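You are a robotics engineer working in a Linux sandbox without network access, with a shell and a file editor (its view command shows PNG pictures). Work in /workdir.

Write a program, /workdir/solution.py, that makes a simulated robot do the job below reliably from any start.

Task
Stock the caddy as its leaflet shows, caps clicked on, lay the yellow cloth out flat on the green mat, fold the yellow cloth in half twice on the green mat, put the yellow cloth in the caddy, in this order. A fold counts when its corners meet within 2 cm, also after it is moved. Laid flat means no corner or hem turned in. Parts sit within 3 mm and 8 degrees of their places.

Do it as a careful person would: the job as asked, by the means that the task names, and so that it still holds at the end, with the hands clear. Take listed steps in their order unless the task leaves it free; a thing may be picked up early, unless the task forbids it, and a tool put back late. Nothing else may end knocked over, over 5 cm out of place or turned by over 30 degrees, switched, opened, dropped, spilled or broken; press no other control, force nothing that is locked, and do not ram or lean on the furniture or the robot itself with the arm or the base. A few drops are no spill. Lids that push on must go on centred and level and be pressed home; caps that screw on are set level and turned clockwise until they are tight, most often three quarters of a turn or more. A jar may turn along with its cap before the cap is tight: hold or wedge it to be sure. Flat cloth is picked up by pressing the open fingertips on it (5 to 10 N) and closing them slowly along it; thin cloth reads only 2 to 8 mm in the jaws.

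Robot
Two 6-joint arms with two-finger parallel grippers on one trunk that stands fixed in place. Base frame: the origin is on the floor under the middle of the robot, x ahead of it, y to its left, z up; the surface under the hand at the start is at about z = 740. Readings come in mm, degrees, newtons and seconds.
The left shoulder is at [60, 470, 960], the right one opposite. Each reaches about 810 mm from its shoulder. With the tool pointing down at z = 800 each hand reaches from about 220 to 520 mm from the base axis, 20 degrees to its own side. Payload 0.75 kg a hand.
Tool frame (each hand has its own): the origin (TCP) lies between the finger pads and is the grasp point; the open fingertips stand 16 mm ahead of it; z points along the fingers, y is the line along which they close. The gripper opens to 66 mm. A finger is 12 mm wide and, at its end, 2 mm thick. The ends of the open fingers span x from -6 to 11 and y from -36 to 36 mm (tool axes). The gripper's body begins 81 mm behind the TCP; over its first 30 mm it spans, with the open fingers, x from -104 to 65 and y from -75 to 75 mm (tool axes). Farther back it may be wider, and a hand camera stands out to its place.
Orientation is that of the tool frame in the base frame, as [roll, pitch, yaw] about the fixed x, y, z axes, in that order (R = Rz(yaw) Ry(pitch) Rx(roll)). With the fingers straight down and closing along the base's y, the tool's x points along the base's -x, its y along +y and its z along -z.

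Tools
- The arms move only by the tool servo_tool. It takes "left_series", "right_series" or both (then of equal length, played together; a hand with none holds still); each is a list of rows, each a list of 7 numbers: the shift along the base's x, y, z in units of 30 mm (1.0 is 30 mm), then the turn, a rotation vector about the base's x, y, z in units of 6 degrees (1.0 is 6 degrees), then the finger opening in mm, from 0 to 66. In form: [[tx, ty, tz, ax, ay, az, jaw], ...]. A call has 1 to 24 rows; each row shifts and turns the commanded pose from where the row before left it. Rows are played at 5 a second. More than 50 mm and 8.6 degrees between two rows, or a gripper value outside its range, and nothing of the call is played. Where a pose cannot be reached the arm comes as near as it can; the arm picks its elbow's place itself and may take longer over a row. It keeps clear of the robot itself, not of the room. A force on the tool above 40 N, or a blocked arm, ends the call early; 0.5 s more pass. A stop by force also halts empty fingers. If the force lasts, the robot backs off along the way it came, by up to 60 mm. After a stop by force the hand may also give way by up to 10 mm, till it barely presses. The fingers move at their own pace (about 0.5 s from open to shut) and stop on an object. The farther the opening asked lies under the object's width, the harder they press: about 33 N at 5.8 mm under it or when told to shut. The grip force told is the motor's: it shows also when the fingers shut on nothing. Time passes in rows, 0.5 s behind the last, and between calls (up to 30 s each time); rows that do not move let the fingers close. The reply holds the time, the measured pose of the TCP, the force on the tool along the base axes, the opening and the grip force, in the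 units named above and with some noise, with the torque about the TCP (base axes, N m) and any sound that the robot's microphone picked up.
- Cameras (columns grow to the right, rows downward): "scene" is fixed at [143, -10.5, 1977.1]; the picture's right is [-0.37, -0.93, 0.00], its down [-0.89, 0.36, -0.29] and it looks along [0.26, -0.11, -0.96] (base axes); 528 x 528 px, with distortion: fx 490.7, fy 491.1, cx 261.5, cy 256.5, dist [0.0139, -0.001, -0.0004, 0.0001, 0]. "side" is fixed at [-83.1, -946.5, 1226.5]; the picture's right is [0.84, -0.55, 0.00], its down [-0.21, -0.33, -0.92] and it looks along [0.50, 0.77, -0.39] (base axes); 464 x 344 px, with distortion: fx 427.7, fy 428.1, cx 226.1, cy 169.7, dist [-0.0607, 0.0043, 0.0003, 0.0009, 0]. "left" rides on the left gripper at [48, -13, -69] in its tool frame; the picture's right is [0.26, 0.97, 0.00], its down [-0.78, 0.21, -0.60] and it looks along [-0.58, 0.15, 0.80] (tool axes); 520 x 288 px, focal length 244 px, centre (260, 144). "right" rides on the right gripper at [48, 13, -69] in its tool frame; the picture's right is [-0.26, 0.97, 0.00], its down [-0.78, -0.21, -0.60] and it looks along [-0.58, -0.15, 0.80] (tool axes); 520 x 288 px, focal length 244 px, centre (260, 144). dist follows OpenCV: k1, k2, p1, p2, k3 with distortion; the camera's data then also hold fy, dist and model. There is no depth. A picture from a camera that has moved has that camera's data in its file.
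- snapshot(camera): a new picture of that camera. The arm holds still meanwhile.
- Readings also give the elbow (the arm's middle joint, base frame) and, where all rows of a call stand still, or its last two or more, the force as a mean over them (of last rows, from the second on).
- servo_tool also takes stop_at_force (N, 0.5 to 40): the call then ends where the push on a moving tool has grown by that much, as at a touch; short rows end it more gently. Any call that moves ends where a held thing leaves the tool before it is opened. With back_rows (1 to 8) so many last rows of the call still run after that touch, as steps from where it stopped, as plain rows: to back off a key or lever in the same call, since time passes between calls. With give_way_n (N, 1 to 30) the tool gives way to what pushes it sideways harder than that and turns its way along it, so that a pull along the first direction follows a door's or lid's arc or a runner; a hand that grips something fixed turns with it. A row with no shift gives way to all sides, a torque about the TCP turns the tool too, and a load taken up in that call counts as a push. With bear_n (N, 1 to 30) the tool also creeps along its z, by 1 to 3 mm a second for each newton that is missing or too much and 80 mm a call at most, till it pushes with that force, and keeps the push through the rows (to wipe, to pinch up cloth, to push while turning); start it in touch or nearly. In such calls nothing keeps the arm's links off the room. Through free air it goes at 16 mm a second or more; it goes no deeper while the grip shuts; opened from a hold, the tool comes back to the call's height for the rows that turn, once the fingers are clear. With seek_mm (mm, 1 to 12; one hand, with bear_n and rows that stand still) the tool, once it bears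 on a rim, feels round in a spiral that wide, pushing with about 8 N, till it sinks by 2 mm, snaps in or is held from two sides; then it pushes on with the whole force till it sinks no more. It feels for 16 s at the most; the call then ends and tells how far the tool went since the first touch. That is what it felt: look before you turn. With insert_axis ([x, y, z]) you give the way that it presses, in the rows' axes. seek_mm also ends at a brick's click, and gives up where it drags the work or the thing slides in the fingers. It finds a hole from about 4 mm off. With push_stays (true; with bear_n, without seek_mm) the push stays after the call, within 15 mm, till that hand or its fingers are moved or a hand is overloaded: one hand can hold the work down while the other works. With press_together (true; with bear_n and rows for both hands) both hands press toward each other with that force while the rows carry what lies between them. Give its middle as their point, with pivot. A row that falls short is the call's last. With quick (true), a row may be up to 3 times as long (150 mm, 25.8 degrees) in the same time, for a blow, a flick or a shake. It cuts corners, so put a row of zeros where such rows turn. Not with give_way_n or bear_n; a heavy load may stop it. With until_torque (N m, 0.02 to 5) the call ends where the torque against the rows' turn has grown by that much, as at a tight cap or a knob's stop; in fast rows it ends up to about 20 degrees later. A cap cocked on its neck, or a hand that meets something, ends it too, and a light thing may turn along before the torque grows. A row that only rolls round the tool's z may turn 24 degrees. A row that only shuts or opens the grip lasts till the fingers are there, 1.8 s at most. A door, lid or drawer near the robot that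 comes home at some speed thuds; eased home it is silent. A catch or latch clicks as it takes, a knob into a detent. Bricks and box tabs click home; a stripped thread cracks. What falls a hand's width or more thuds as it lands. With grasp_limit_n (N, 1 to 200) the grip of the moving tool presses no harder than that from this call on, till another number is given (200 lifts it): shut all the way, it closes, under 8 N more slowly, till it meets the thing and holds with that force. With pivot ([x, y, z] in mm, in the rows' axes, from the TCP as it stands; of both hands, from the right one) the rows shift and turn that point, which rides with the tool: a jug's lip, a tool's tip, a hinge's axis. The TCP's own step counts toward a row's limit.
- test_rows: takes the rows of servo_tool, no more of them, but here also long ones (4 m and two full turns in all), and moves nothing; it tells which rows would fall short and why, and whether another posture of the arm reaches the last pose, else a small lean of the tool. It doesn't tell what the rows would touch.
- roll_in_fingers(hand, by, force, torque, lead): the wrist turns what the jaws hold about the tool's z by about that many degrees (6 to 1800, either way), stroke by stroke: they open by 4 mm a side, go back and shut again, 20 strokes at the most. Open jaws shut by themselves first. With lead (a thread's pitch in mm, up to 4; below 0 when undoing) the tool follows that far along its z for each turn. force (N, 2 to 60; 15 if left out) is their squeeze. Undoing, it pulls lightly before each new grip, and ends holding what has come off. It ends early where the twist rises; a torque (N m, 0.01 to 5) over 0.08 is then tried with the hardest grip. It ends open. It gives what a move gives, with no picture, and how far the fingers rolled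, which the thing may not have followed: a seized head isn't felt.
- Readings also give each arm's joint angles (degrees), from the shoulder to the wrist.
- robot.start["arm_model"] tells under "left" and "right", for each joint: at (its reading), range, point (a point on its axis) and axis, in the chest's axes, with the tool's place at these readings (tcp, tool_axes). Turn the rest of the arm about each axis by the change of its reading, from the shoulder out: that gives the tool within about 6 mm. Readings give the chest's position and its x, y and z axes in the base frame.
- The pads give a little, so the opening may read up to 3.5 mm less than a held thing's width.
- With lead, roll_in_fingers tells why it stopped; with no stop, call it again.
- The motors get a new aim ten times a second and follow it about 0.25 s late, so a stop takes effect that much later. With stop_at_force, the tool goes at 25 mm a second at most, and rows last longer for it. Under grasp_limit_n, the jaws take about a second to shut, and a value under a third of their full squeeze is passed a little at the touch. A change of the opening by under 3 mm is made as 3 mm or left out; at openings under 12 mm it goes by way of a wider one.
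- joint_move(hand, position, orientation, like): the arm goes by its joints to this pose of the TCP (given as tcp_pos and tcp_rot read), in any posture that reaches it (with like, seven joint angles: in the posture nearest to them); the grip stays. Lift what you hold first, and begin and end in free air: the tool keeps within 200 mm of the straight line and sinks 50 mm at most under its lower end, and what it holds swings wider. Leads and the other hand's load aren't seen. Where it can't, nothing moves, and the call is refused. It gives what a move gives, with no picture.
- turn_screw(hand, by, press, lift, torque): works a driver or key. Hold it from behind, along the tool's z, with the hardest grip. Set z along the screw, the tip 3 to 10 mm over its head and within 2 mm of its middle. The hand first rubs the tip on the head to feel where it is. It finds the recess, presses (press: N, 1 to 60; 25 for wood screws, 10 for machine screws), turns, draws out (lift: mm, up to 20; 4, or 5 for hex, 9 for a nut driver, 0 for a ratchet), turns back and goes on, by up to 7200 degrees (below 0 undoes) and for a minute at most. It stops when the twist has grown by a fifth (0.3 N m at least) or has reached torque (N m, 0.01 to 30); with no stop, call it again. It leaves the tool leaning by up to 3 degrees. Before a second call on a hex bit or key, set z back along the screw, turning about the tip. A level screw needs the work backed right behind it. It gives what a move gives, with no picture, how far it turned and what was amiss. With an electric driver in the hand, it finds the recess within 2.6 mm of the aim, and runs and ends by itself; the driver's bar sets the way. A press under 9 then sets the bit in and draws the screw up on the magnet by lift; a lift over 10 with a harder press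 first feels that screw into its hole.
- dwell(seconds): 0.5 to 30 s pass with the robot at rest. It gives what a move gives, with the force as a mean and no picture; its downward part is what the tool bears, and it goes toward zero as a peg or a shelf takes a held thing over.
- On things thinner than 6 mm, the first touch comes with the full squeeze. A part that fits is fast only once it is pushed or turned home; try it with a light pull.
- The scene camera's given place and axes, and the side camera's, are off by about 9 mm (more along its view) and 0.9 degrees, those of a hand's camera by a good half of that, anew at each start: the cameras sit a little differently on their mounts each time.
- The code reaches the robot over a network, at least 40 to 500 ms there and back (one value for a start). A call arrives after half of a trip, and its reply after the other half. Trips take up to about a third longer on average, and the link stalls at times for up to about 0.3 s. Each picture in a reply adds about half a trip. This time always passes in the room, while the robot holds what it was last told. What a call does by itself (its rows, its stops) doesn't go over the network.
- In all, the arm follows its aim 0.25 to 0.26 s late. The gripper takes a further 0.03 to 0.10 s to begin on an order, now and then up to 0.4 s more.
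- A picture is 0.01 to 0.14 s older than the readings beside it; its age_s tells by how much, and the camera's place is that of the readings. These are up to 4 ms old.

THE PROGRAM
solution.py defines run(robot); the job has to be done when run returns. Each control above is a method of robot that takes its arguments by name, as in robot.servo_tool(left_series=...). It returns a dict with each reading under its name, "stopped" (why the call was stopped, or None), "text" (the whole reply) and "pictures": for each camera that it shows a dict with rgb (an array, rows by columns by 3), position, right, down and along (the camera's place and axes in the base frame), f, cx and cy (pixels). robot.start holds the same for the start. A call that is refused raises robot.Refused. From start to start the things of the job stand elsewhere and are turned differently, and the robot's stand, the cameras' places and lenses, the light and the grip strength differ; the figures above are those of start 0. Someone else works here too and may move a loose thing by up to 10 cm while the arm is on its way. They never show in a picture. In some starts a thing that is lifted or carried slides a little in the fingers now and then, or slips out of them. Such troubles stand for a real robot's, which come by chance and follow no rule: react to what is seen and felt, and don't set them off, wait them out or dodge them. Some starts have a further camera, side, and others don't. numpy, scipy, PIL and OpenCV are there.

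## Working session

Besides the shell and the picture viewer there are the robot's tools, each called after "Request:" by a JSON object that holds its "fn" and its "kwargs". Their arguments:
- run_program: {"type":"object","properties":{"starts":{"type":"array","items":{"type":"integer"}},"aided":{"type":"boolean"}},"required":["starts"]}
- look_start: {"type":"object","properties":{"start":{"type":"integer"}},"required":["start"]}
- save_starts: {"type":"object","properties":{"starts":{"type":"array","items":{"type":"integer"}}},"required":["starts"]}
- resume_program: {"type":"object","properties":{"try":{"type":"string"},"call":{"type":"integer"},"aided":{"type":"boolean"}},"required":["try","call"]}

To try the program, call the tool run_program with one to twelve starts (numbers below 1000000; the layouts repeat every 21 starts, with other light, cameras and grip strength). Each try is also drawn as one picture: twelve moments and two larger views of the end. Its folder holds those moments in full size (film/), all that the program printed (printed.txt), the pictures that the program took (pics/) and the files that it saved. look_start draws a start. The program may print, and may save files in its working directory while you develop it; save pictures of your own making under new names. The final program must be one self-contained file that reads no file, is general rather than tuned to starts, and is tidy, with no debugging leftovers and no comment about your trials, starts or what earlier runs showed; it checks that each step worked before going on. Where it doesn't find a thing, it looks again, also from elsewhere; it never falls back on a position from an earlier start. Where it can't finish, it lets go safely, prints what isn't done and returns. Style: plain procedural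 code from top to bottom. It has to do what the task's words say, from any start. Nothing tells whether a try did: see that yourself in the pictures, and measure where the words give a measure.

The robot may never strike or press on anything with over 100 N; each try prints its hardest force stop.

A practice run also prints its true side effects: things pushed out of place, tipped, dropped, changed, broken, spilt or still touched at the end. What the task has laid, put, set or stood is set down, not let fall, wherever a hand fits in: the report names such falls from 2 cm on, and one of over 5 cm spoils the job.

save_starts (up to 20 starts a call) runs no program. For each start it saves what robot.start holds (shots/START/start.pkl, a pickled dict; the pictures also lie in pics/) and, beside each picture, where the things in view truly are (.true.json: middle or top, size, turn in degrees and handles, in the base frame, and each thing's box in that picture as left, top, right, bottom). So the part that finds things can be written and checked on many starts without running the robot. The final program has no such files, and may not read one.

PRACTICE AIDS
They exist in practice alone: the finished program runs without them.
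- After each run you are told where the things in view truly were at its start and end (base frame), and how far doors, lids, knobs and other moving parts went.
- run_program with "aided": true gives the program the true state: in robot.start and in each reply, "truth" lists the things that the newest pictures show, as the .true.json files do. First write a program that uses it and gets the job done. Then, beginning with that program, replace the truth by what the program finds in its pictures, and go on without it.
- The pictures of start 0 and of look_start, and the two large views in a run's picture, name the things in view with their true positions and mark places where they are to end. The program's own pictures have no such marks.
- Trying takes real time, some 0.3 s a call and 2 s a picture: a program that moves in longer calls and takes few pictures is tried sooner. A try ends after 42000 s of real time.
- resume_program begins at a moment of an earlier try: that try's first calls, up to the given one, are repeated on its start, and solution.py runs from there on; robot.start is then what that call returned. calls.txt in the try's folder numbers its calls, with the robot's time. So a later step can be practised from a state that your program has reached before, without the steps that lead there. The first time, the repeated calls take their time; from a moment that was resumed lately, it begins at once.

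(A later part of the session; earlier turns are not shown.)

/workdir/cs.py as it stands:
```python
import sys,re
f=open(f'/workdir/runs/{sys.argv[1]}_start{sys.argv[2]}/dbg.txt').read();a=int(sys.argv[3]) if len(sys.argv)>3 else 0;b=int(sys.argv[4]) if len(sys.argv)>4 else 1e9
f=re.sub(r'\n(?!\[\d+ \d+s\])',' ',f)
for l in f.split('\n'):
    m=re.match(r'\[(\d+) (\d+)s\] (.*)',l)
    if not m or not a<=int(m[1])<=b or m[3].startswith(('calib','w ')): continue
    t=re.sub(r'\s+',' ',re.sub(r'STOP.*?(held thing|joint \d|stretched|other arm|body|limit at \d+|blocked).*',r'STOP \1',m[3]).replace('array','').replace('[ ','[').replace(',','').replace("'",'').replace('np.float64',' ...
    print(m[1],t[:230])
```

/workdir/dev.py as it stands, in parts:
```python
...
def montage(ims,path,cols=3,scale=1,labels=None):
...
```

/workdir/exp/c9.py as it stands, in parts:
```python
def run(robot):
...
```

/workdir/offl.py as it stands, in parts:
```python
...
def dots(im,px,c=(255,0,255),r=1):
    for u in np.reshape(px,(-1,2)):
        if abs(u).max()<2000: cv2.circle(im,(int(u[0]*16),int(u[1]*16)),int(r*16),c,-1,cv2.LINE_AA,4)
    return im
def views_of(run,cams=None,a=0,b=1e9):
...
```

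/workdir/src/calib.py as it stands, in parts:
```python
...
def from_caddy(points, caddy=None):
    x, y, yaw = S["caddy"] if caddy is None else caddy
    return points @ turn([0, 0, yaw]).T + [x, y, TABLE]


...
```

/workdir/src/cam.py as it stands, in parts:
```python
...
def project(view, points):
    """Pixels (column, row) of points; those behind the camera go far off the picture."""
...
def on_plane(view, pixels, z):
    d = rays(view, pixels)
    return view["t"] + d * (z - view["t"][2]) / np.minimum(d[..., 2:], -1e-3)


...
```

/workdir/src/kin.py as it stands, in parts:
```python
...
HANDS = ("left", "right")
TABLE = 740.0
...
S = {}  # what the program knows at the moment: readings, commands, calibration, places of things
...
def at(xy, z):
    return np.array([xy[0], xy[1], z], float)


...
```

```bash
cd /workdir && cat src/motion.py src/kin.py src/survey.py && cat fz.py ov.py cq.py b.sh
```

```text
# ---------------------------------------------------------------- moving the arms

PLAY = np.array([0.05, 0.55, 0.45, 0.15, 0.15, 0.0])  # how far each joint trails its command through friction
STIFFNESS = np.array([5.0, 5, 4, 2.5, 2, 2.5])  # N m for each degree that a joint is held back


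class Stuck(Exception):
    """The step at hand cannot be carried on."""


def call(tool, **arguments):
    try:
        reply = getattr(S["robot"], tool)(**arguments)
    except S["robot"].Refused as refusal:
        raise Stuck(f"{tool} was refused: {refusal}")
    if "time" in reply:
        S["reading"] = reply
    return reply


def reading(hand, name):
    return S["reading"][f"{hand}_{name}"]


def read_joints(hand):
    mirror = 1 if hand == "right" else -1
    return np.delete(reading(hand, "joint angles"), 2) * np.array([mirror, 1, 1, mirror, 1, mirror])


def tool_pose(hand):
    """Where the tool truly is: the readings with the calibration applied."""
    q, model = read_joints(hand), S["model"][hand]
    p, R = chain(hand, q + model[:6])[2]
    return p + model[6:9] + reading(hand, "tcp_pos") - chain(hand, q)[2][0], R


def true_joints(hand):
    return joints_at(hand, tool_pose(hand), read_joints(hand))


def joints_at(hand, pose, near=None):
    return joints_for(hand, (pose[0] - S["model"][hand][6:9], pose[1]), near)


def wrist_span(hand, pose):
    return np.linalg.norm(pose[0] - HAND_LENGTH * pose[1][:, 2] - SHOULDER[hand] - S["model"][hand][6:9])


def reachable(hand, pose):
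    return within_limits(hand, joints_at(hand, pose))


def command_for(hand, q):
    """The pose to ask for so that the joints stand at q, against their friction and the push that is wanted."""
    axes, points, (tcp, _) = chain(hand, q)
    give = np.cross(axes, tcp - points) @ S["push"][hand] / 1000 / STIFFNESS
    return chain(hand, q - S["model"][hand][:6] + PLAY * S["play"][hand] + give)[2]


def rows_for(hand, joints, push=None):
    """Rows that lead a hand from where it is through these joint angles, building up a push (N) on the way."""
    q, rows = true_joints(hand), []
    last = command_for(hand, q)
    pushes = np.linspace(S["push"][hand], np.zeros(3) if push is None else push, len(joints) + 1)[1:]
    for goal, S["push"][hand] in zip(joints, pushes):
        S["play"][hand] = np.clip(S["play"][hand] + (goal - q) / 0.15, -1, 1)
        q, pose = goal, command_for(hand, goal)
        rows.append(np.r_[(pose[0] - last[0]) / 30, turn_vector(pose[1] @ last[1].T) / 6, S["jaw"][hand]])
        last = pose
    return np.array(rows)


def send(rows, **options):
    """Plays rows for one hand or both. True if all of them ran."""
    count = len(next(iter(rows.values())))
    split = {hand: [] for hand in rows}
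    for i in range(count):
        parts = max(int(max(np.linalg.norm(r[i, :3]) * 30 / 49, np.linalg.norm(r[i, 3:6]) * 6 / 8.4)) + 1
                    for r in rows.values())
        for hand, r in rows.items():
            split[hand] += [[float(v) for v in (*(r[i, :6] / parts), r[i, 6])]] * parts
    for first in range(0, len(next(iter(split.values()))), 24):
        series = {hand + "_series": r[first:first + 24] for hand, r in split.items()}
        reply = call("servo_tool", **series, **options)
        S["sounds"] += " ".join(str(value) for key, value in reply.items() if "sound" in key or "heard" in key)
        if reply["stopped"] or any("out of reach" in key for key in reply):
            dbg("STOP", reply["stopped"], [(k, v) for k, v in reply.items() if "out of reach" in k])
            for hand in rows:
                S["play"][hand], S["push"][hand] = np.zeros(6), np.zeros(3)
            return False
    return True


def steps_between(a, b, step):
    turned = np.linalg.norm(turn_vector(b[1] @ a[1].T))
    return int(max(np.linalg.norm(b[0] - a[0]) / step, turned / min(7.0, step / 3))) + 1


def follow(paths, step=38.0, jaws=None, rest=0, push=None, **options):
    """Moves hands in straight lines through their lists of poses, in time with each other, then rests for some rows."""
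    S["jaw"].update(jaws or {})
    last = {hand: tool_pose(hand) for hand in paths}
    joints = {hand: [true_joints(hand)] for hand in paths}
    for goals in zip(*paths.values()):
        goals = dict(zip(paths, goals))
        count = max(steps_between(last[hand], goals[hand], step) for hand in paths)
        for hand in paths:
            for k in range(1, count + 1):
                joints[hand].append(joints_at(hand, blend(last[hand], goals[hand], k / count), joints[hand][-1]))
        last = goals
    return send({hand: rows_for(hand, q[1:] + q[-1:] * rest, push) for hand, q in joints.items()}, **options)


def go(hand, *poses, jaw=None, **options):
    return follow({hand: poses}, jaws=None if jaw is None else {hand: jaw}, **options)


def sweep(goals):
    """Moves hands by their joints, straight from where these stand to where they must. True if all rows ran."""
    ends = {hand: (true_joints(hand), joints_at(hand, pose)) for hand, pose in goals.items()}
    count = 1
    for hand, (a, b) in ends.items():
        way = [chain(hand, a + (b - a) * s)[2] for s in np.linspace(0, 1, 7)]
        count = max(count, int(6 * max(max(np.linalg.norm(v[0] - u[0]) / 44,
                                           np.linalg.norm(turn_vector(v[1] @ u[1].T)) / 7.8)
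                                       for u, v in zip(way, way[1:]))) + 1)
    shares = np.arange(1, count + 1)[:, None] / count
    return send({hand: rows_for(hand, a + (b - a) * shares) for hand, (a, b) in ends.items()})


def swing(goals, jaw=None):
    """Moves hands through free air by their joints, which also unwinds the wrists. True if they have got there."""
    def astray(hand):
        return np.abs(true_joints(hand) - joints_at(hand, goals[hand])).max()

    if jaw is not None:
        S["jaw"].update({hand: jaw for hand in goals})
    if goals and not sweep(goals):
        for hand in [*goals, *goals]:
            if astray(hand) > 4:
                sweep({hand: goals[hand]})
    for hand in goals:
        if astray(hand) > 25:
            q = joints_at(hand, goals[hand]) - S["model"][hand][:6]
            p, R = chain(hand, q)[2]
            mirror = 1 if hand == "right" else -1
            like = np.insert(q * np.array([mirror, 1, 1, mirror, 1, mirror]), 2, 0.0)
            try:
                call("joint_move", hand=hand, position=p.tolist(), like=like.tolist(),
                     orientation=Rotation.from_matrix(R).as_euler("xyz", degrees=True).tolist())
            except Stuck:
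                return False
    return all(astray(hand) < 8 for hand in goals)


def press(hands, force):
    """Has hands that touch something bear straight down on it with this force, without sliding."""
    return send({hand: rows_for(hand, [true_joints(hand)] * 3, -force * UP) for hand in hands})


def still(hands, jaws, **options):
    """Rows that only work the fingers, one for each opening in `jaws`."""
    for hand in hands:
        S["jaw"][hand] = jaws[-1]
    return send({hand: np.c_[np.zeros((len(jaws), 6)), jaws] for hand in hands}, **options)


def shifted(pose, by):
    return pose[0] + by, pose[1]


def pose_with(point, place, R):
    """The pose that brings a point given in the tool's frame to a place."""
    return place - R @ point, R

import numpy as np
import cv2
from scipy import ndimage
from scipy.optimize import least_squares
from scipy.spatial.transform import Rotation

# Lengths are in mm and angles in degrees. A pose is a pair (position, rotation matrix).

HANDS = ("left", "right")
TABLE = 740.0
UP = np.array([0.0, 0.0, 1.0])
SHOULDER = {"left": np.array([60.0, 470.0, 960.0]), "right": np.array([60.0, -470.0, 960.0])}
UPPER_ARM = np.array([59.55, 0.0, 300.0])
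FOREARM = 300.0
HAND_LENGTH = 199.7
FLANGE_TO_TOOL = np.array([[0.0, 0, 1], [0, 1, 0], [-1, 0, 0]])
JOINT_LOW = np.array([-170, -100, 20, -170, -100, -170])
JOINT_HIGH = np.array([170, 67, 172, 170, 122, 170])
OPEN = 66.0
TIP = 16.0

S = {}  # what the program knows at the moment: readings, commands, calibration, places of things


# ---------------------------------------------------------------- geometry and kinematics

def unit(v):
    return np.asarray(v, float) / max(np.linalg.norm(v), 1e-9)


def wrap(angle):
    return (angle + 180.0) % 360.0 - 180.0


def heading(v):
    return np.degrees(np.arctan2(v[1], v[0]))


def towards(angle):
    return np.array([np.cos(np.radians(angle)), np.sin(np.radians(angle)), 0.0])


def at(xy, z):
    return np.array([xy[0], xy[1], z], float)


def turn(vector):
    return cv2.Rodrigues(np.radians(np.asarray(vector, float)))[0]


def turn_vector(R):
    return Rotation.from_matrix(R).as_rotvec(degrees=True)


def tool_frame(azimuth, lean, roll=0.0):
    """Fingers leaning from straight down towards azimuth; without roll they close along a level line."""
    return turn([0, 0, azimuth]) @ turn([0, -lean, 0]) @ turn([0, 0, roll]) @ np.diag([-1.0, 1, -1])


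def chain(hand, q):
    """Axes of the six joints, a point on each, and the tool's pose."""
    R = turn([0, 0, q[0]])
    axes = [UP, R[:, 1], R[:, 1]]
    elbow = SHOULDER[hand] + R @ turn([0, q[1], 0]) @ UPPER_ARM
    R = R @ turn([0, q[1] + q[2] - 90, 0])
    wrist = elbow + FOREARM * R[:, 0]
    axes.append(R[:, 0])
    R = R @ turn([q[3], 0, 0])
    axes.append(R[:, 1])
    R = R @ turn([0, q[4], 0]) @ turn([q[5], 0, 0])
    axes.append(R[:, 0])
    points = [SHOULDER[hand], SHOULDER[hand], elbow, wrist, wrist, wrist]
    return np.array(axes), np.array(points), (wrist + HAND_LENGTH * R[:, 0], R @ FLANGE_TO_TOOL)


def joints_for(hand, pose, near=None):
    """Joint angles for a pose, elbow up, with the wrist turned nearest to `near`."""
    p, R = pose
    d = p - HAND_LENGTH * R[:, 2] - SHOULDER[hand]
    upper, span = np.linalg.norm(UPPER_ARM), np.linalg.norm(d)
    rise = np.degrees(np.arctan2(d[2], np.hypot(d[0], d[1])))
    at_shoulder = np.degrees(np.arccos(np.clip((upper**2 + span**2 - FOREARM**2) / (2 * upper * span), -1, 1)))
    at_wrist = np.degrees(np.arccos(np.clip((FOREARM**2 + span**2 - upper**2) / (2 * FOREARM * span), -1, 1)))
    q0 = heading(d)
    q1 = np.degrees(np.arctan2(UPPER_ARM[2], UPPER_ARM[0])) - rise - at_shoulder
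    q2 = at_wrist - rise + 90 - q1
    M = (turn([0, 0, q0]) @ turn([0, at_wrist - rise, 0])).T @ R @ FLANGE_TO_TOOL.T
    q3, q5 = np.degrees([np.arctan2(M[1, 0], -M[2, 0]), np.arctan2(M[0, 1], M[0, 2])])
    q4 = np.degrees(np.arccos(np.clip(M[0, 0], -1, 1)))
    options = [np.array([q0, q1, q2, q3, q4, q5]), np.array([q0, q1, q2, q3 + 180, -q4, q5 + 180])]
    if near is None:
        options[1][3:] = wrap(options[1][3:])
        return min(options, key=lambda q: abs(q[3]))
    return min((near + wrap(q - near) for q in options), key=lambda q: np.abs(q - near).sum())


def within_limits(hand, q):
    read = q - S["model"][hand][:6]
    return bool(np.all(read >= JOINT_LOW) and np.all(read <= JOINT_HIGH))


def blend(a, b, s):
    return a[0] + s * (b[0] - a[0]), turn(s * turn_vector(b[1] @ a[1].T)) @ a[1]

# ---------------------------------------------------------------- looking round

PARKED = {"left": (np.array([375.0, 430, 1010]), tool_frame(-15, 0)),
          "right": (np.array([375.0, -480, 1010]), tool_frame(0, 0))}
# Views of the caddy: azimuth from the line from the shoulder, lean, distance, and the point looked at (caddy's x).
CALIBRATION_VIEWS = {"right": [(-20, 0, 440, 0), (-55, 0, 400, 0), (-25, 15, 300, 80), (10, 20, 320, 70),
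                               (30, 0, 360, 20), (-5, -20, 380, 0)],
                     "left": [(0, 8, 450, 0), (-30, 15, 420, 0), (-8, 28, 390, 20), (9, 12, 420, 40)]}


def radial(hand, point):
    return heading(point[:2] - SHOULDER[hand][:2])


def viewpoint(hand, target, azimuth, lean, distance, lowest=905.0):
    """A reachable pose from which the hand's camera has `target` between the fingers."""
    camera = camera_in_tool(hand)
    for _ in range(30):
        pose = pose_with(camera["t"] + distance * camera["R"][:, 2], target, tool_frame(azimuth, lean))
        if pose[0][2] < lowest:
            distance += 12
        elif np.linalg.norm(pose[0] - HAND_LENGTH * pose[1][:, 2] - SHOULDER[hand]) > 575:
            lean, distance = lean + 2, distance + 4
        elif pose[0][0] < 270 or not reachable(hand, pose):
            lean -= 3
        else:
            break
    return pose


def look_from(hand, pose):
    swing({hand: pose}, OPEN)
    return look(hand)


def calibrate(hand, free_caddy):
    views = []
    for azimuth, lean, distance, x in CALIBRATION_VIEWS[hand]:
        target = from_caddy(np.array([x, 0.0, 10.0]))
        views.append(look_from(hand, viewpoint(hand, target, radial(hand, target) + azimuth, lean, distance)))
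        if free_caddy and len(views) == 1:
            S["caddy"] = search_caddy(views[0])[0]
    return calibrate_from(hand, views, free_caddy)
# fz.py RUN START:from:to ... : zoomed views (all cams) centred on the true cloth, with true corners
from offl import *
import sys,os
ims=[];lab=[];cams=os.environ.get('CAMS','left,right,side').split(',');half=float(os.environ.get('HALF',150))
for spec in sys.argv[2:]:
    st,a,b=map(int,spec.split(':'))
    V,K=views_of(f'runs/{sys.argv[1]}_start{st}',cams,a,b)
    for v in V:
        c=[t for t in v['truth'] or [] if t['name']=='yellow cloth']
        if not c: continue
        Wd=lambda p:from_caddy(np.array(p)-at(K['c0'],TABLE))
        q=Wd(c[0]['centre']);d=(q-v['t'])@v['R'][:,2];u=project(v,q);s=-1 if v['name'] in HANDS else 1
        h=half*v['f'][0]/max(d,170);k=s*125/h;M=np.array([[k,0,125-u[0]*k],[0,k,125-u[1]*k]]);im=cv2.warpAffine(v['rgb'],M,(250,250),flags=cv2.INTER_CUBIC)
        if v['name']!='side':
            for i,p in enumerate(Wd(c[0]['own_corners'])):
                e=M@[*project(v,p),1];dots(im,e,(255,0,0),2)
                if abs(e).max()<999: cv2.putText(im,str(i),(int(e[0])+3,int(e[1])-3),0,0.45,(0,0,255),1)
        ims.append(im);lab.append(f"{st} n{v['n']} {v['name'][0]}")
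montage(ims,'v/a.jpg',cols=6,labels=lab)
# ov.py RUN START [from to] [cam] : top-down orthophotos from one camera, with true corners -> v/a.jpg
from offl import *
import sys
r=f'runs/{sys.argv[1]}_start{sys.argv[2]}';a=int(sys.argv[3]) if len(sys.argv)>3 else 0;b=int(sys.argv[4]) if len(sys.argv)>4 else 1e9
cam=sys.argv[5] if len(sys.argv)>5 else 'left'
V,K=views_of(r,[cam],a,b);ims=[];lab=[]
for v in V:
    if cam!='scene' and v['t'][2]<1060: continue
    c=[t for t in v['truth'] or [] if t['name']=='yellow cloth']
    if not c: continue
    cs=from_caddy(np.array(c[0]['own_corners'])-at(K['c0'],TABLE));m=from_caddy(np.array(c[0]['centre'])-at(K['c0'],TABLE))
    s=np.arange(-230,230,1.5);X,Y=np.meshgrid(m[0]-s,m[1]-s,indexing='ij')
    P=np.dstack([X,Y,np.full_like(X,748)]);im=cv2.remap(v['rgb'],project(v,P).astype(np.float32),None,cv2.INTER_CUBIC)
    g=im.astype(np.float32);L=g[...,0];y=(g[...,0]>g[...,2]*1.5)&(g[...,0]>g[...,1])
    if y.sum()>100:
        lo,hi=np.percentile(L[y],(1,99.5));g[y]=(np.clip((L[y]-lo)/(hi-lo+1e-3),0,1)[:,None]*0.75+0.25)*[255,225,90]
    im=np.ascontiguousarray(g.astype(np.uint8))
    for i,q in enumerate(cs):
        e=on_plane(v,project(v,q),748);u=((m[1]-e[1]+230)/1.5,(m[0]-e[0]+230)/1.5);dots(im,u,(255,0,0),2);cv2.putText(im,str(i),(int(u[0])+3,int(u[1])-3),0,0.45,(0,0,255),1)
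    ims.append(im);lab.append(v['n'])
montage(ims,'v/a.jpg',cols=5,labels=lab)
import sys,re,subprocess
for st in sys.argv[2:]:
    out=subprocess.run(['python3','cs.py',sys.argv[1],st],capture_output=True,text=True).stdout.split('\n')
    print('== start',st); line=''
    for l in out:
        m=re.match(r'(\d+) (see \d+|gave up|FOLD\d|END|hang|laid) (\[\[.*\]\]) ([\d.]+) ([\d.]+)',l)
        if m:
            if line: print(line)
            z=[int(c.split()[2])-740 for c in m[3].strip('[]').split('|')]
            line=f'{m[1]} {m[2]} {m[4]} top{float(m[5])-740:.0f} '+(str(z) if m[2].startswith(('see','gave')) else m[3])
        elif ' area ' in l: line+=' fl'+l.split()[4]
        elif ' hem ' in l: line+=' hem '+'/'.join(l.split()[2:4])
        elif ' pinch ' in l: line+=' '+' '.join(a[0].upper()+b for a,b in re.findall(r'(left|right) \(\[.*?\]\) ([\d.]+)',l))
        elif ' slid ' in l: line+=' slid'
        elif 'STOP' in l and 'held thing' not in l: line+=' STOP'
        elif 'stretched' in l: line+=' str'+l.split()[-1]
        elif ' lost ' in l and l.split()[-1]!='0': line+=' lost'+l.split()[-1]
        elif ' width ' in l or 'transfer' in l or 'fold' in l: line+=' '+' '.join(l.split()[1:])
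    print(line)
#!/bin/sh
# b.sh exp/x.py : library + experiment -> solution.py
cd /workdir; L=""; for m in kin cam motion calib survey parts stock cloth fold; do [ -f src/$m.py ] && L="$L src/$m.py"; done
python3 build.py $L "$@"
python3 lint.py
```

```bash
cd /workdir && ls runs | tail -15; ls runs/022_start3 runs/022_start3/film; python3 cq.py 022 3 6 13 7 14
```

```text
021_start5
021_start6
021_start9
022_start1
022_start10
022_start11
022_start13
022_start14
022_start19
022_start2
022_start3
022_start5
022_start6
022_start7
022_start9
runs/022_start3:
calls.txt
dbg.txt
film
film.png
log.pkl
pics
printed.txt
solution.py
state.pkl

runs/022_start3/film:
00_0s.png
01_26s.png
02_43s.png
03_60s.png
04_81s.png
05_105s.png
06_129s.png
07_155s.png
08_183s.png
09_203s.png
10_234s.png
11_252s.png
== start 3
23 see 0 0.27 top56 [1, 14, 1, 15] fl22.1 hem 0/False L11.9
40 see 1 0.4 top37 [10, 5, 3, 1] fl70.1 hem 54/False L3.1 R2.6 str250
62 see 2 0.87 top29 [6, 6, 2, 1] fl13.5 slid
74 see 3 0.99 top13 [3, 1, 2, 1] fl7.1 L2.6 R2.6 fold1 True
95 FOLD1 0.51 top16 [[500 -131 741|496 155 744|510 167 741|506 -128 742]] fl5.5 L3.7 R2.4 fold2 -1 True
118 FOLD2 0.3 top36 [[524 22 742|486 85 754|513 91 746|530 8 741]] fl12.0 transfer c R3.6
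136 hang 0.1 top183 [[594 -188 829|581 -151 772|595 -131 769|566 -235 810]]
139 laid 0.27 top56 [[605 -264 745|565 -188 745|599 -183 745|598 -287 745]]
147 END 0.28 top51 [[605 -264 746|561 -188 745|600 -183 745|599 -287 745]]
== start 6
23 see 0 0.29 top53 [1, 14, 1, 2] fl21.0 hem 0/False L4.0
42 see 1 0.52 top50 [2, 9, 2, 1] fl51.2 hem 45/False L9.5 R2.5 str217
67 see 2 0.92 top43 [4, 3, 43, 1] fl24.3 slid
79 see 3 0.98 top10 [3, 3, 10, 5] fl5.2 L2.5 R2.5 fold1 True
100 FOLD1 0.51 top12 [[447 -130 741|451 161 741|452 167 742|450 -128 744]] fl5.7 L5.0 R2.2 fold2 1 True
123 FOLD2 0.29 top32 [[456 -53 741|465 16 744|475 20 741|445 -39 743]] fl12.8 transfer b R2.5
141 hang 0.16 top186 [[575 -303 779|513 -186 745|509 -155 772|585 -309 784]]
144 laid 0.28 top55 [[502 -345 745|496 -195 745|499 -157 758|507 -346 746]]
152 END 0.3 top41 [[502 -345 745|497 -195 745|499 -157 757|507 -346 746]]
== start 13
23 see 0 0.3 top54 [1, 8, 1, 1] fl55.0 hem 0/False L3.1
42 see 1 0.47 top34 [18, 31, 5, 1] fl49.4 hem 93/False L3.1 R3.5 str247
64 see 2 0.59 top46 [4, 46, 1, 1] fl13.4 hem 91/False L2.4 R4.9 str269
85 see 3 0.89 top28 [1, 1, 1, 1] fl6.7 slid
97 see 4 0.98 top8 [1, 1, 1, 1] fl4.9 L2.4 R2.4 fold1 True
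118 FOLD1 0.51 top14 [[445 -124 741|450 169 741|438 180 742|448 -116 742]] fl10.2 L3.8 R0.0 fold2 -1 False
135 FOLD2 0.46 top19 [[443 -118 741|462 153 741|457 160 742|443 -115 743]] fl11.0 transfer a R5.6
149 hang 0.15 top182 [[556 -268 751|554 -180 758|555 -175 763|580 -272 767]]
152 laid 0.25 top53 [[550 -272 746|542 -180 747|533 -182 748|541 -269 757]]
160 END 0.25 top50 [[549 -275 746|542 -177 748|534 -180 748|540 -271 760]]
== start 7
16 see 0 0.3 top57 [1, 10, 1, 1] fl32.1 hem 0/False L4.0
35 see 1 0.49 top44 [1, 42, 16, 1] fl58.1 hem 95/False L7.0 R2.2 str238
57 see 2 0.6 top41 [4, 2, 2, 1] fl25.3 hem 280/False L3.7 R2.2 str214
81 see 3 0.59 top28 [1, -4, 1, 1] fl25.4 hem 97/False L2.2 R7.3 str268
103 see 4 0.86 top29 [1, 12, 4, 1] fl10.2 slid
115 see 5 0.98 top14 [1, 7, 5, 1] fl7.0 L2.6 R2.4 fold1 True
136 FOLD1 0.51 top17 [[456 -126 741|453 -112 741|430 180 741|456 167 741]] fl10.2 L3.5 R2.0 fold2 -1 True
159 FOLD2 0.32 top33 [[487 -23 746|484 -25 746|418 106 741|441 87 741]] fl28.4 transfer c R4.4
177 hang 0.11 top205 [[560 -201 864|556 -183 856|535 -172 745|531 -142 764]]
180 laid 0.23 top68 [[542 -328 745|546 -274 748|529 -184 745|525 -192 747]]
188 END 0.26 top45 [[542 -331 745|547 -270 746|529 -184 745|525 -187 747]]
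== start 14
30 see 0 0.26 top49 [1, 14, 1, 3] fl52.1 hem 0/False L2.6
47 see 1 0.36 top67 [1, 32, 1, 1] fl19.7 hem 60/False L10.7 R3.2 str252
69 see 2 0.44 top63 [9, 12, 1, 11] fl67.9 hem 292/False STOP STOP STOP
82 see 3 0.44 top62 [9, 12, 1, 10] fl44.0 hem 300/False L2.3
101 see 4 0.41 top31 [1, 1, 2, 6] fl60.0 hem 90/False L7.0 R11.9 str260
124 see 5 0.49 top32 [1, 1, 1, 1] fl52.8 hem 114/False L2.9 R2.9 str239
145 see 6 0.62 top42 [1, 3, 1, 1] fl35.8 hem 39/False L2.6 R2.6 str270
169 see 7 0.87 top29 [1, 5, 1, 1] fl9.8 slid
181 see 8 1.0 top7 [1, 7, 1, 1] fl5.4 L2.6 R2.6 fold1 True
202 FOLD1 0.5 top12 [[449 -128 742|447 164 741|451 166 742|451 -126 743]] fl4.5 L2.9 R2.3 fold2 -1 True
225 FOLD2 0.29 top40 [[389 -1 745|343 83 741|442 81 741|470 -3 744]] fl48.1 transfer b STOP R0.0
240 hang 0.29 top40 [[389 -1 745|343 83 741|442 81 741|470 -3 744]]
243 laid 0.29 top40 [[389 -1 745|343 83 741|442 81 741|470 -3 744]]
251 END 0.29 top40 [[389 -1 745|343 83 741|442 81 741|470 -3 744]]
```

```bash
cd /workdir && CAMS=left,right,side,scene HALF=170 python3 fz.py 022 3:93:119 6:98:124
```

```text
(no output)
```

View /workdir/v/a.jpg

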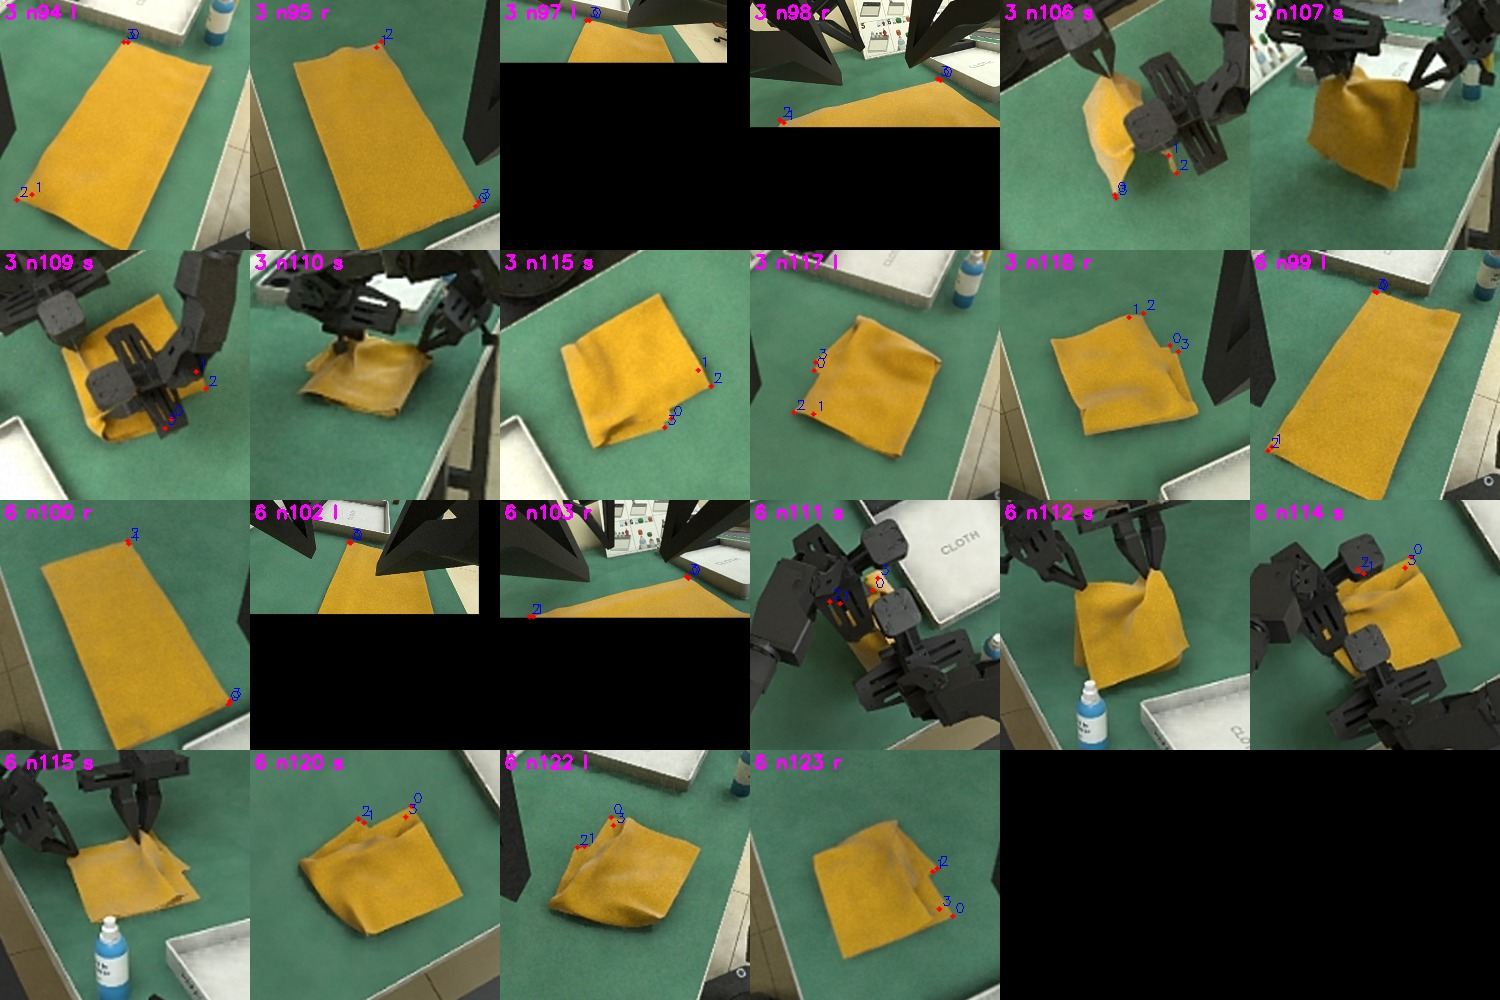

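```bash
cd /workdir && CAMS=left,right,side,scene HALF=150 python3 fz.py 022 7:145:160 14:212:226 && python3 cs.py 022 14 200 255
```

```text
202 FOLD1 [[449 -128 742|447 164 741|451 166 742|451 -126 743]] 0.5 752.0 [65.5 65.5]
202 area 0.53 flaw 4.5 [146. 298. 146. 302.|[304.0 -133.0|450.0 -130.0|451.0 168.0|305.0 168.0]]
202 gap 46.30278195982879 [(0.8068011786181728) (2.972729945123147)]
205 lost 0
211 pinch [(left ([427.4 8.3 741.1]) 2.9) (right ([324.3 15.7 741.6]) 2.3)|12.1 12.5]
217 fold2 -1 True
225 FOLD2 [[389 -1 745|343 83 741|442 81 741|470 -3 744]] 0.29 780.0 [65.8 66.1]
225 area 0.3 flaw 48.1 [153. 174. 209. 144.|[284.0 -54.0|432.0 -92.0|488.0 74.0|279.0 91.0]]
225 transfer b
226 scoop strain 3.3754941863295116
228 STOP body
229 scooped False [24. -10.4 51.4]
234 pinch [(right ([327.3 8.1 813.4]) 0.0)|17.3]
240 hang [[389 -1 745|343 83 741|442 81 741|470 -3 744]] 0.29 780.0 [65.8 0.0]
243 laid [[389 -1 745|343 83 741|442 81 741|470 -3 744]] 0.29 780.0 [65.8 0.0]
251 END [[389 -1 745|343 83 741|442 81 741|470 -3 744]] 0.29 780.0 [65.8 65.8]
```

View /workdir/v/a.jpg

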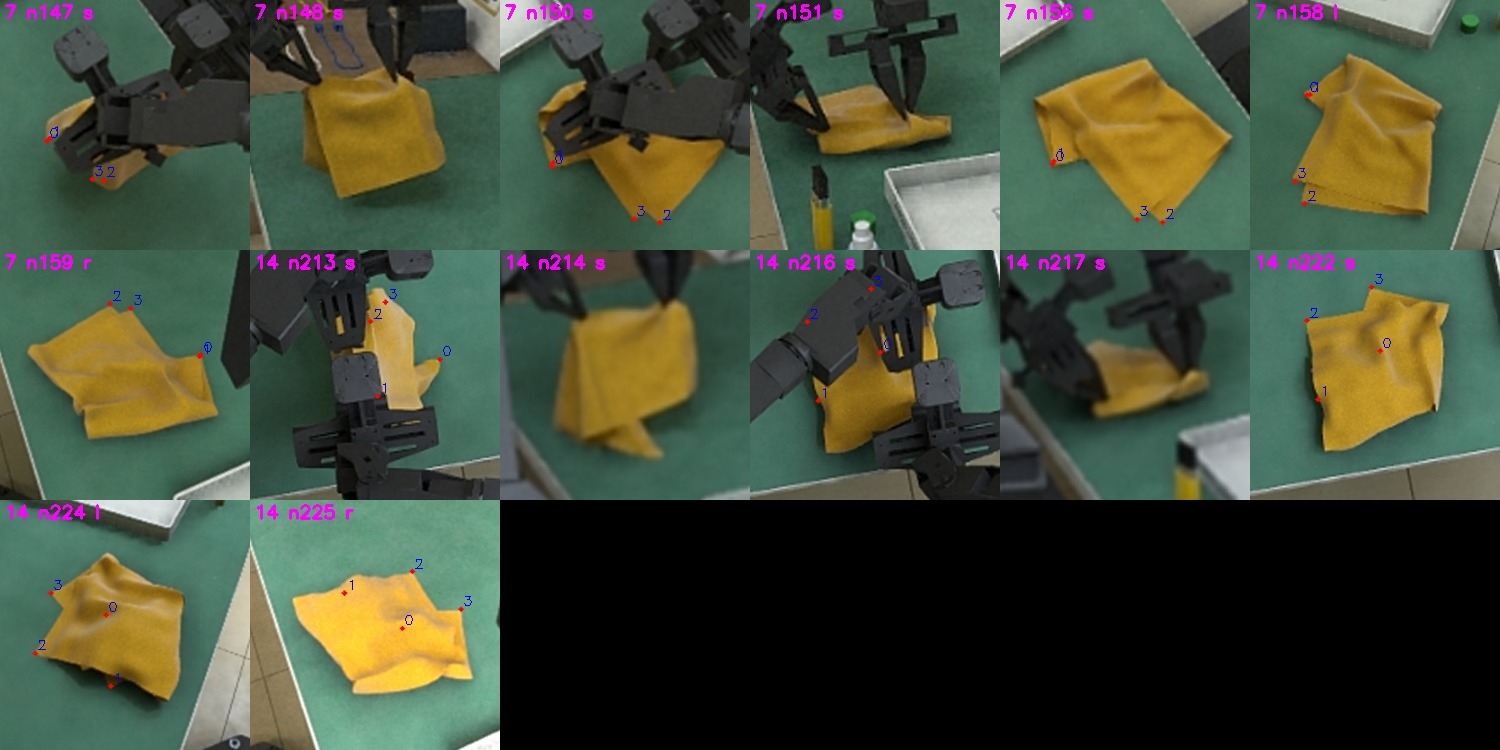

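```bash
cd /workdir && python3 cq.py 022 2 5 9 11 && python3 - <<'E'
import subprocess,cv2,numpy as np
ims=[]
for s in (2,5):
    subprocess.run(['python3','ov.py','022',str(s)]); ims.append(cv2.imread('v/a.jpg'))
cv2.imwrite('v/a.jpg',np.vstack(ims)); print([i.shape for i in ims])
E
```

```text
== start 2
23 see 0 0.24 top58 [1, 7, 1, 1] fl13.5 hem 0/False L2.8
42 see 1 0.28 top51 [1, 8, 1, 1] fl17.6 hem 300/False lost22 L1.6
61 see 2 0.33 top48 [22, 25, 18, 48] fl21.3 hem 38/False L8.4 R4.0 str355 STOP
89 see 3 0.36 top36 [2, 1, 28, 1] fl119.2 hem 149/False L4.7 R2.5 str196
110 see 4 0.74 top31 [1, 1, 1, 31] fl19.1 hem 99/False L2.2 R3.1 str363
136 see 5 0.43 top34 [3, 6, 11, 1] fl204.6 hem 96/False L2.5 R4.3 str185
157 see 6 0.42 top29 [7, 2, 3, 1] fl112.3 hem 123/False L2.2 R3.1 str349
181 see 7 0.41 top36 [7, 9, 1, 9] fl79.6 hem 100/False L2.8 R2.8 str167
202 see 8 0.45 top36 [2, 26, 12, 1] fl51.9 hem 110/False L4.0 R3.4 str279
224 gave up 0.41 top42 [-36, 24, 10, 10] fl28.1
== start 5
31 see 0 0.28 top61 [1, 7, 1, 8] fl15.6 hem 0/False L3.4
48 see 1 0.31 top38 [1, 1, 1, 1] fl49.2 hem 85/False L2.2 R2.2 str319
73 see 2 0.43 top32 [1, 1, 8, 6] fl94.4 hem 144/False L7.3 R2.8 str337
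97 see 3 0.46 top39 [17, 1, 4, 8] fl133.6 hem 73/False L2.8 R3.1 str224
118 see 4 0.51 top22 [1, 1, 2, 12] fl19.9 hem 129/False L4.2 R2.0 str306
139 see 5 0.52 top29 [1, 1, 11, 9] fl138.7 hem 140/False L3.1 R1.7 str318
162 see 6 0.4 top44 [5, 1, 9, 10] fl47.8 hem 81/False L1.7 R2.8 str198
184 see 7 0.91 top24 [11, 1, 2, 1] fl16.2 slid
196 see 8 0.99 top14 [11, 1, 5, -1] fl12.3 hem 79/False L3.4 R2.2 str256
217 gave up 0.71 top32 [6, 1, 6, 1] fl56.0
== start 9
30 see 0 0.28 top58 [1, 5, 1, 3] fl48.5 hem 0/False L0.0
45 see 1 0.28 top49 [1, 3, 1, 4] fl47.9 hem 300/False L8.8
64 see 2 0.38 top47 [1, 1, 11, 1] fl60.3 hem 75/False L2.8 R2.4 str182
87 see 3 0.71 top31 [1, 1, 1, 1] fl52.5 hem 120/False L3.1 R2.8 str342
111 see 4 0.5 top30 [4, 1, 1, 11] fl82.4 hem 93/False L9.4 R2.4 str216
132 see 5 0.86 top28 [3, 1, 3, 11] fl24.5 slid
144 see 6 0.98 top14 [6, 1, 3, 12] fl43.1 hem 179/False L2.4 R2.4 str251
165 see 7 0.86 top30 [6, 1, 1, 13] fl24.6 slid
177 see 8 0.95 top15 [12, 2, 3, 14] fl45.4 hem 43/False L6.6 R2.4 str260
198 gave up 0.86 top33 [1, 2, 4, 9] fl16.6
== start 11
23 see 0 0.26 top61 [1, 1, 1, 8] fl45.6 hem 0/False L12.5
42 see 1 0.36 top51 [1, 4, 1, 2] fl91.6 hem 300/False L11.3 fold: dropped [0.0 65.5]
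61 see 2 0.36 top50 [1, 1, 1, 2] fl47.2 hem 300/False L2.4
80 see 3 0.46 top35 [1, 8, 21, 14] fl128.4 hem 85/False L10.8 R2.4 str322
104 see 4 0.37 top37 [1, 9, 10, -10] fl78.0 hem 144/False L10.6 R2.9 str315
126 see 5 0.35 top41 [1, 8, 24, 1] fl53.5 hem 236/False L8.2 R2.2 str292
150 see 6 0.39 top30 [6, 2, 1, 1] fl45.3 hem 165/False L2.9 R12.0 str311
172 see 7 0.41 top31 [8, 15, 11, 1] fl109.6 hem 249/False L2.4 R3.6 str177
193 see 8 0.42 top32 [4, 5, 1, 1] fl62.2 hem 116/False L2.9 R6.7 str343
216 gave up 0.38 top38 [1, 7, 4, 1] fl74.2
[(921, 1535, 3), (921, 1535, 3)]
```

View /workdir/v/a.jpg

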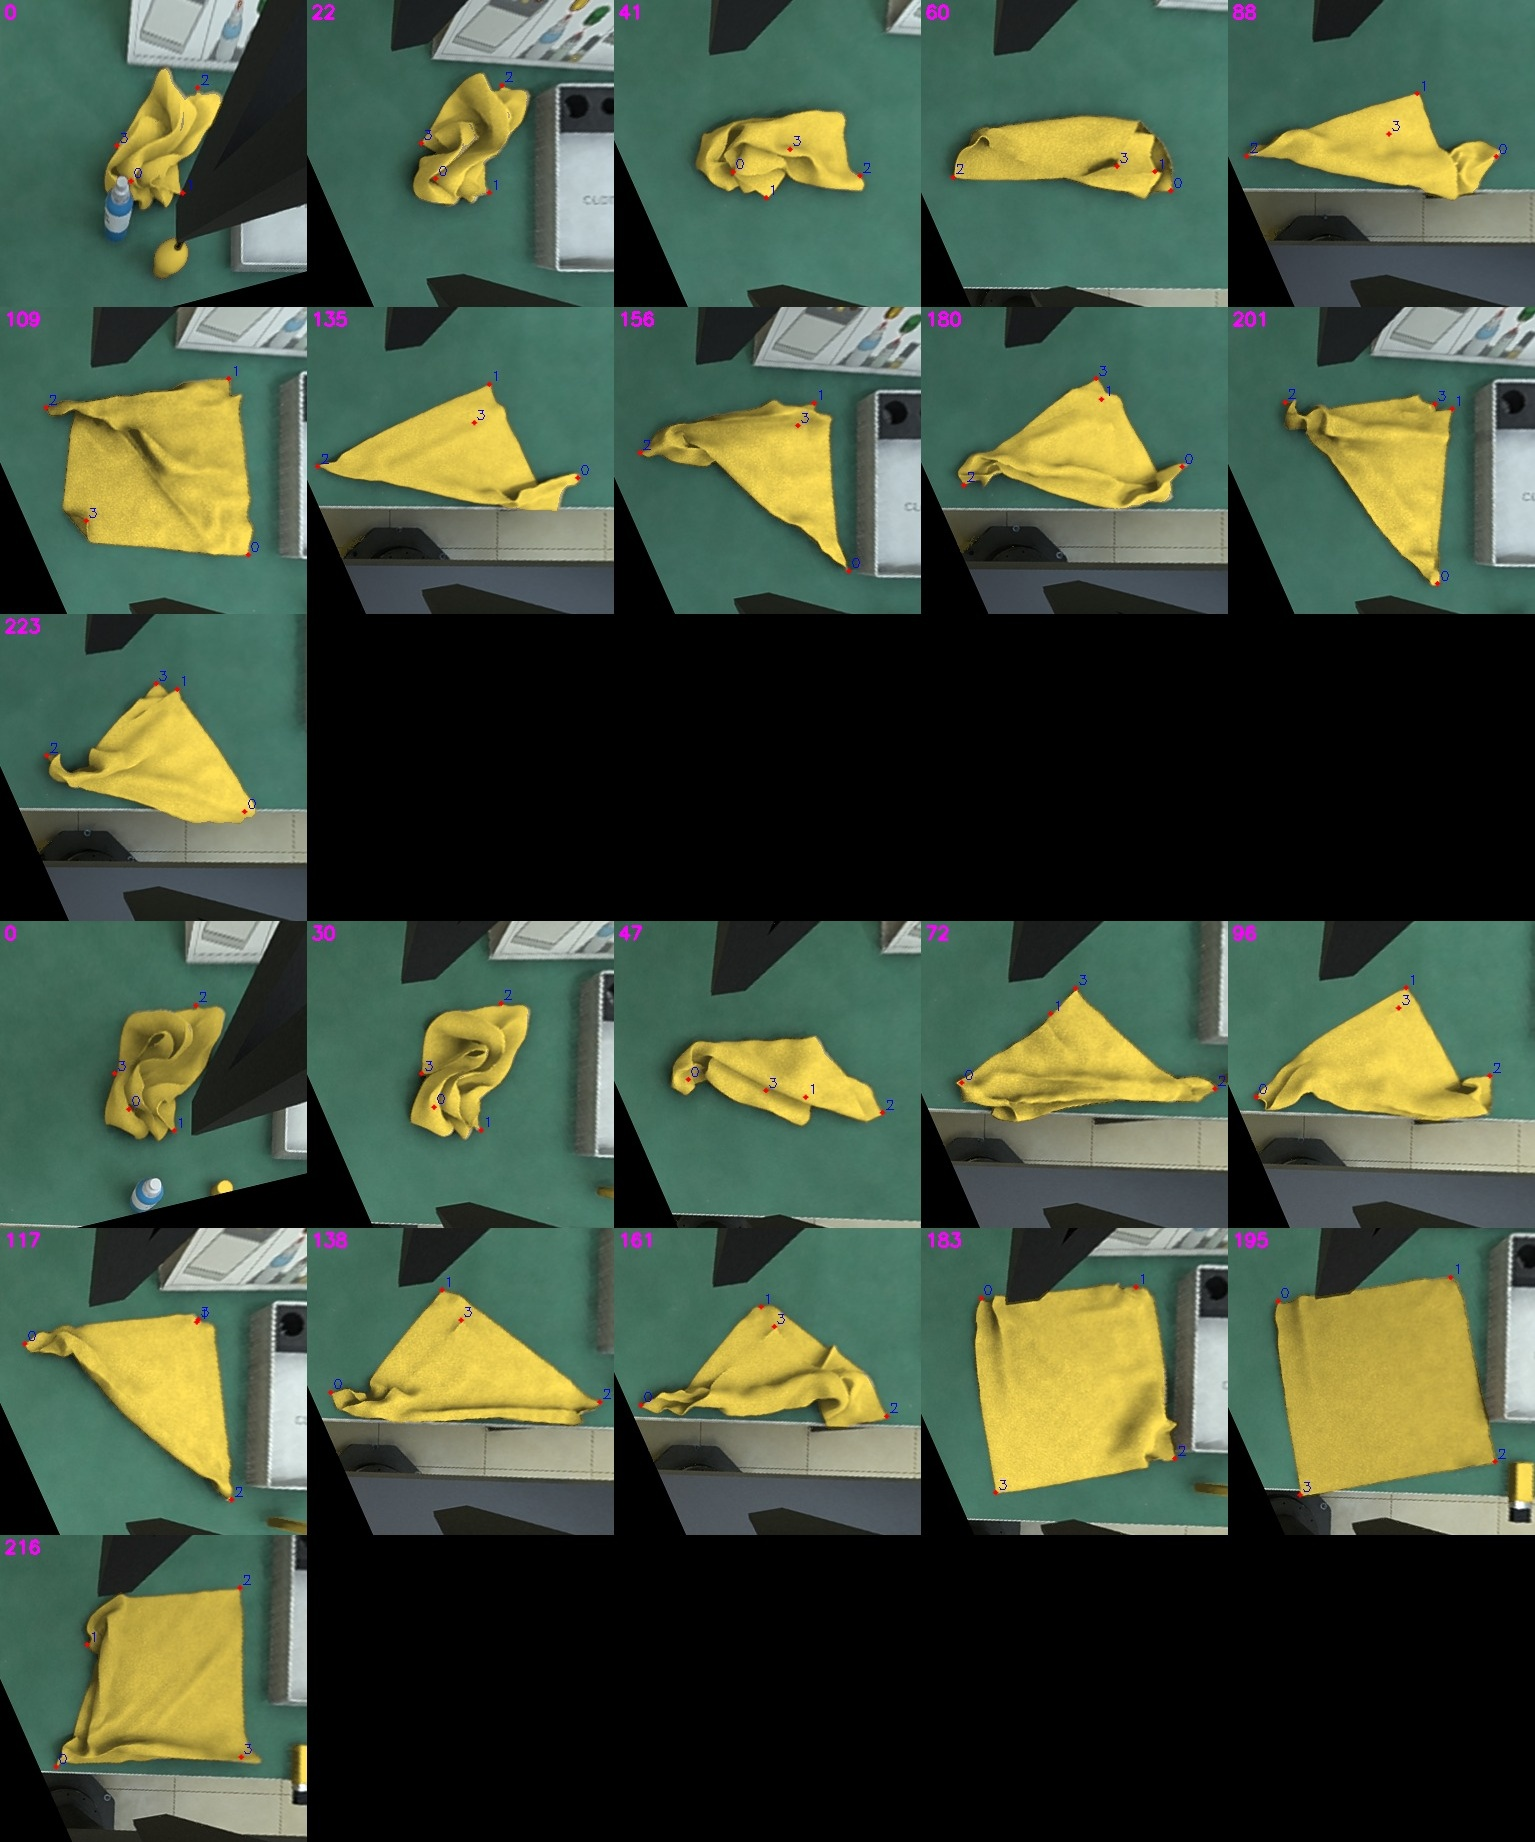

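```bash
cd /workdir && cat > ov.py <<'E'
# ov.py RUN START[:from:to] ... : top-down orthophotos (env CAM, default left), with true corners -> v/a.jpg
from offl import *
import sys,os
cam=os.environ.get('CAM','left');ims=[];lab=[];st=float(os.environ.get('MM',2.0))
for spec in sys.argv[2:]:
    s0,a,b=(list(map(int,spec.split(':')))+[1,10**9])[:3]
    V,K=views_of(f'runs/{sys.argv[1]}_start{s0}',[cam],a,b)
    for v in V:
        if cam in HANDS and v['t'][2]<1060: continue
        c=[t for t in v['truth'] or [] if t['name']=='yellow cloth']
        m=on_plane(v,np.array([260.,160.]),748) if cam in HANDS else np.array([430,S['caddy'][1]+280,748.]);cs=[]
        if c: cs=from_caddy(np.array(c[0]['own_corners'])-at(K['c0'],TABLE));m=from_caddy(np.array(c[0]['centre'])-at(K['c0'],TABLE))
        s=(np.arange(220)-110)*st;X,Y=np.meshgrid(m[0]-s,m[1]-s,indexing='ij')
        P=np.dstack([X,Y,np.full_like(X,748)]);im=cv2.remap(v['rgb'],project(v,P).astype(np.float32),None,cv2.INTER_CUBIC)
        g=im.astype(np.float32);L=g[...,0];y=(g[...,0]>g[...,2]*1.5)&(g[...,0]>g[...,1])
        if y.sum()>100:
            lo,hi=np.percentile(L[y],(1,99.5));g[y]=(np.clip((L[y]-lo)/(hi-lo+1e-3),0,1)[:,None]*0.75+0.25)*[255,225,90]
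        im=np.ascontiguousarray(g.astype(np.uint8))
        for i,q in enumerate(cs):
            e=on_plane(v,project(v,q),748);u=((m[1]-e[1])/st+110,(m[0]-e[0])/st+110);dots(im,u,(255,0,0),2);cv2.putText(im,str(i),(int(u[0])+3,int(u[1])-3),0,0.45,(0,0,255),1)
        ims.append(im);lab.append(f"{s0} n{v['n']}")
montage(ims,'v/a.jpg',cols=int(os.environ.get('COLS',8)),labels=lab)
E
python3 ov.py 022 9 11 1 10 19
```

```text
(no output)
```

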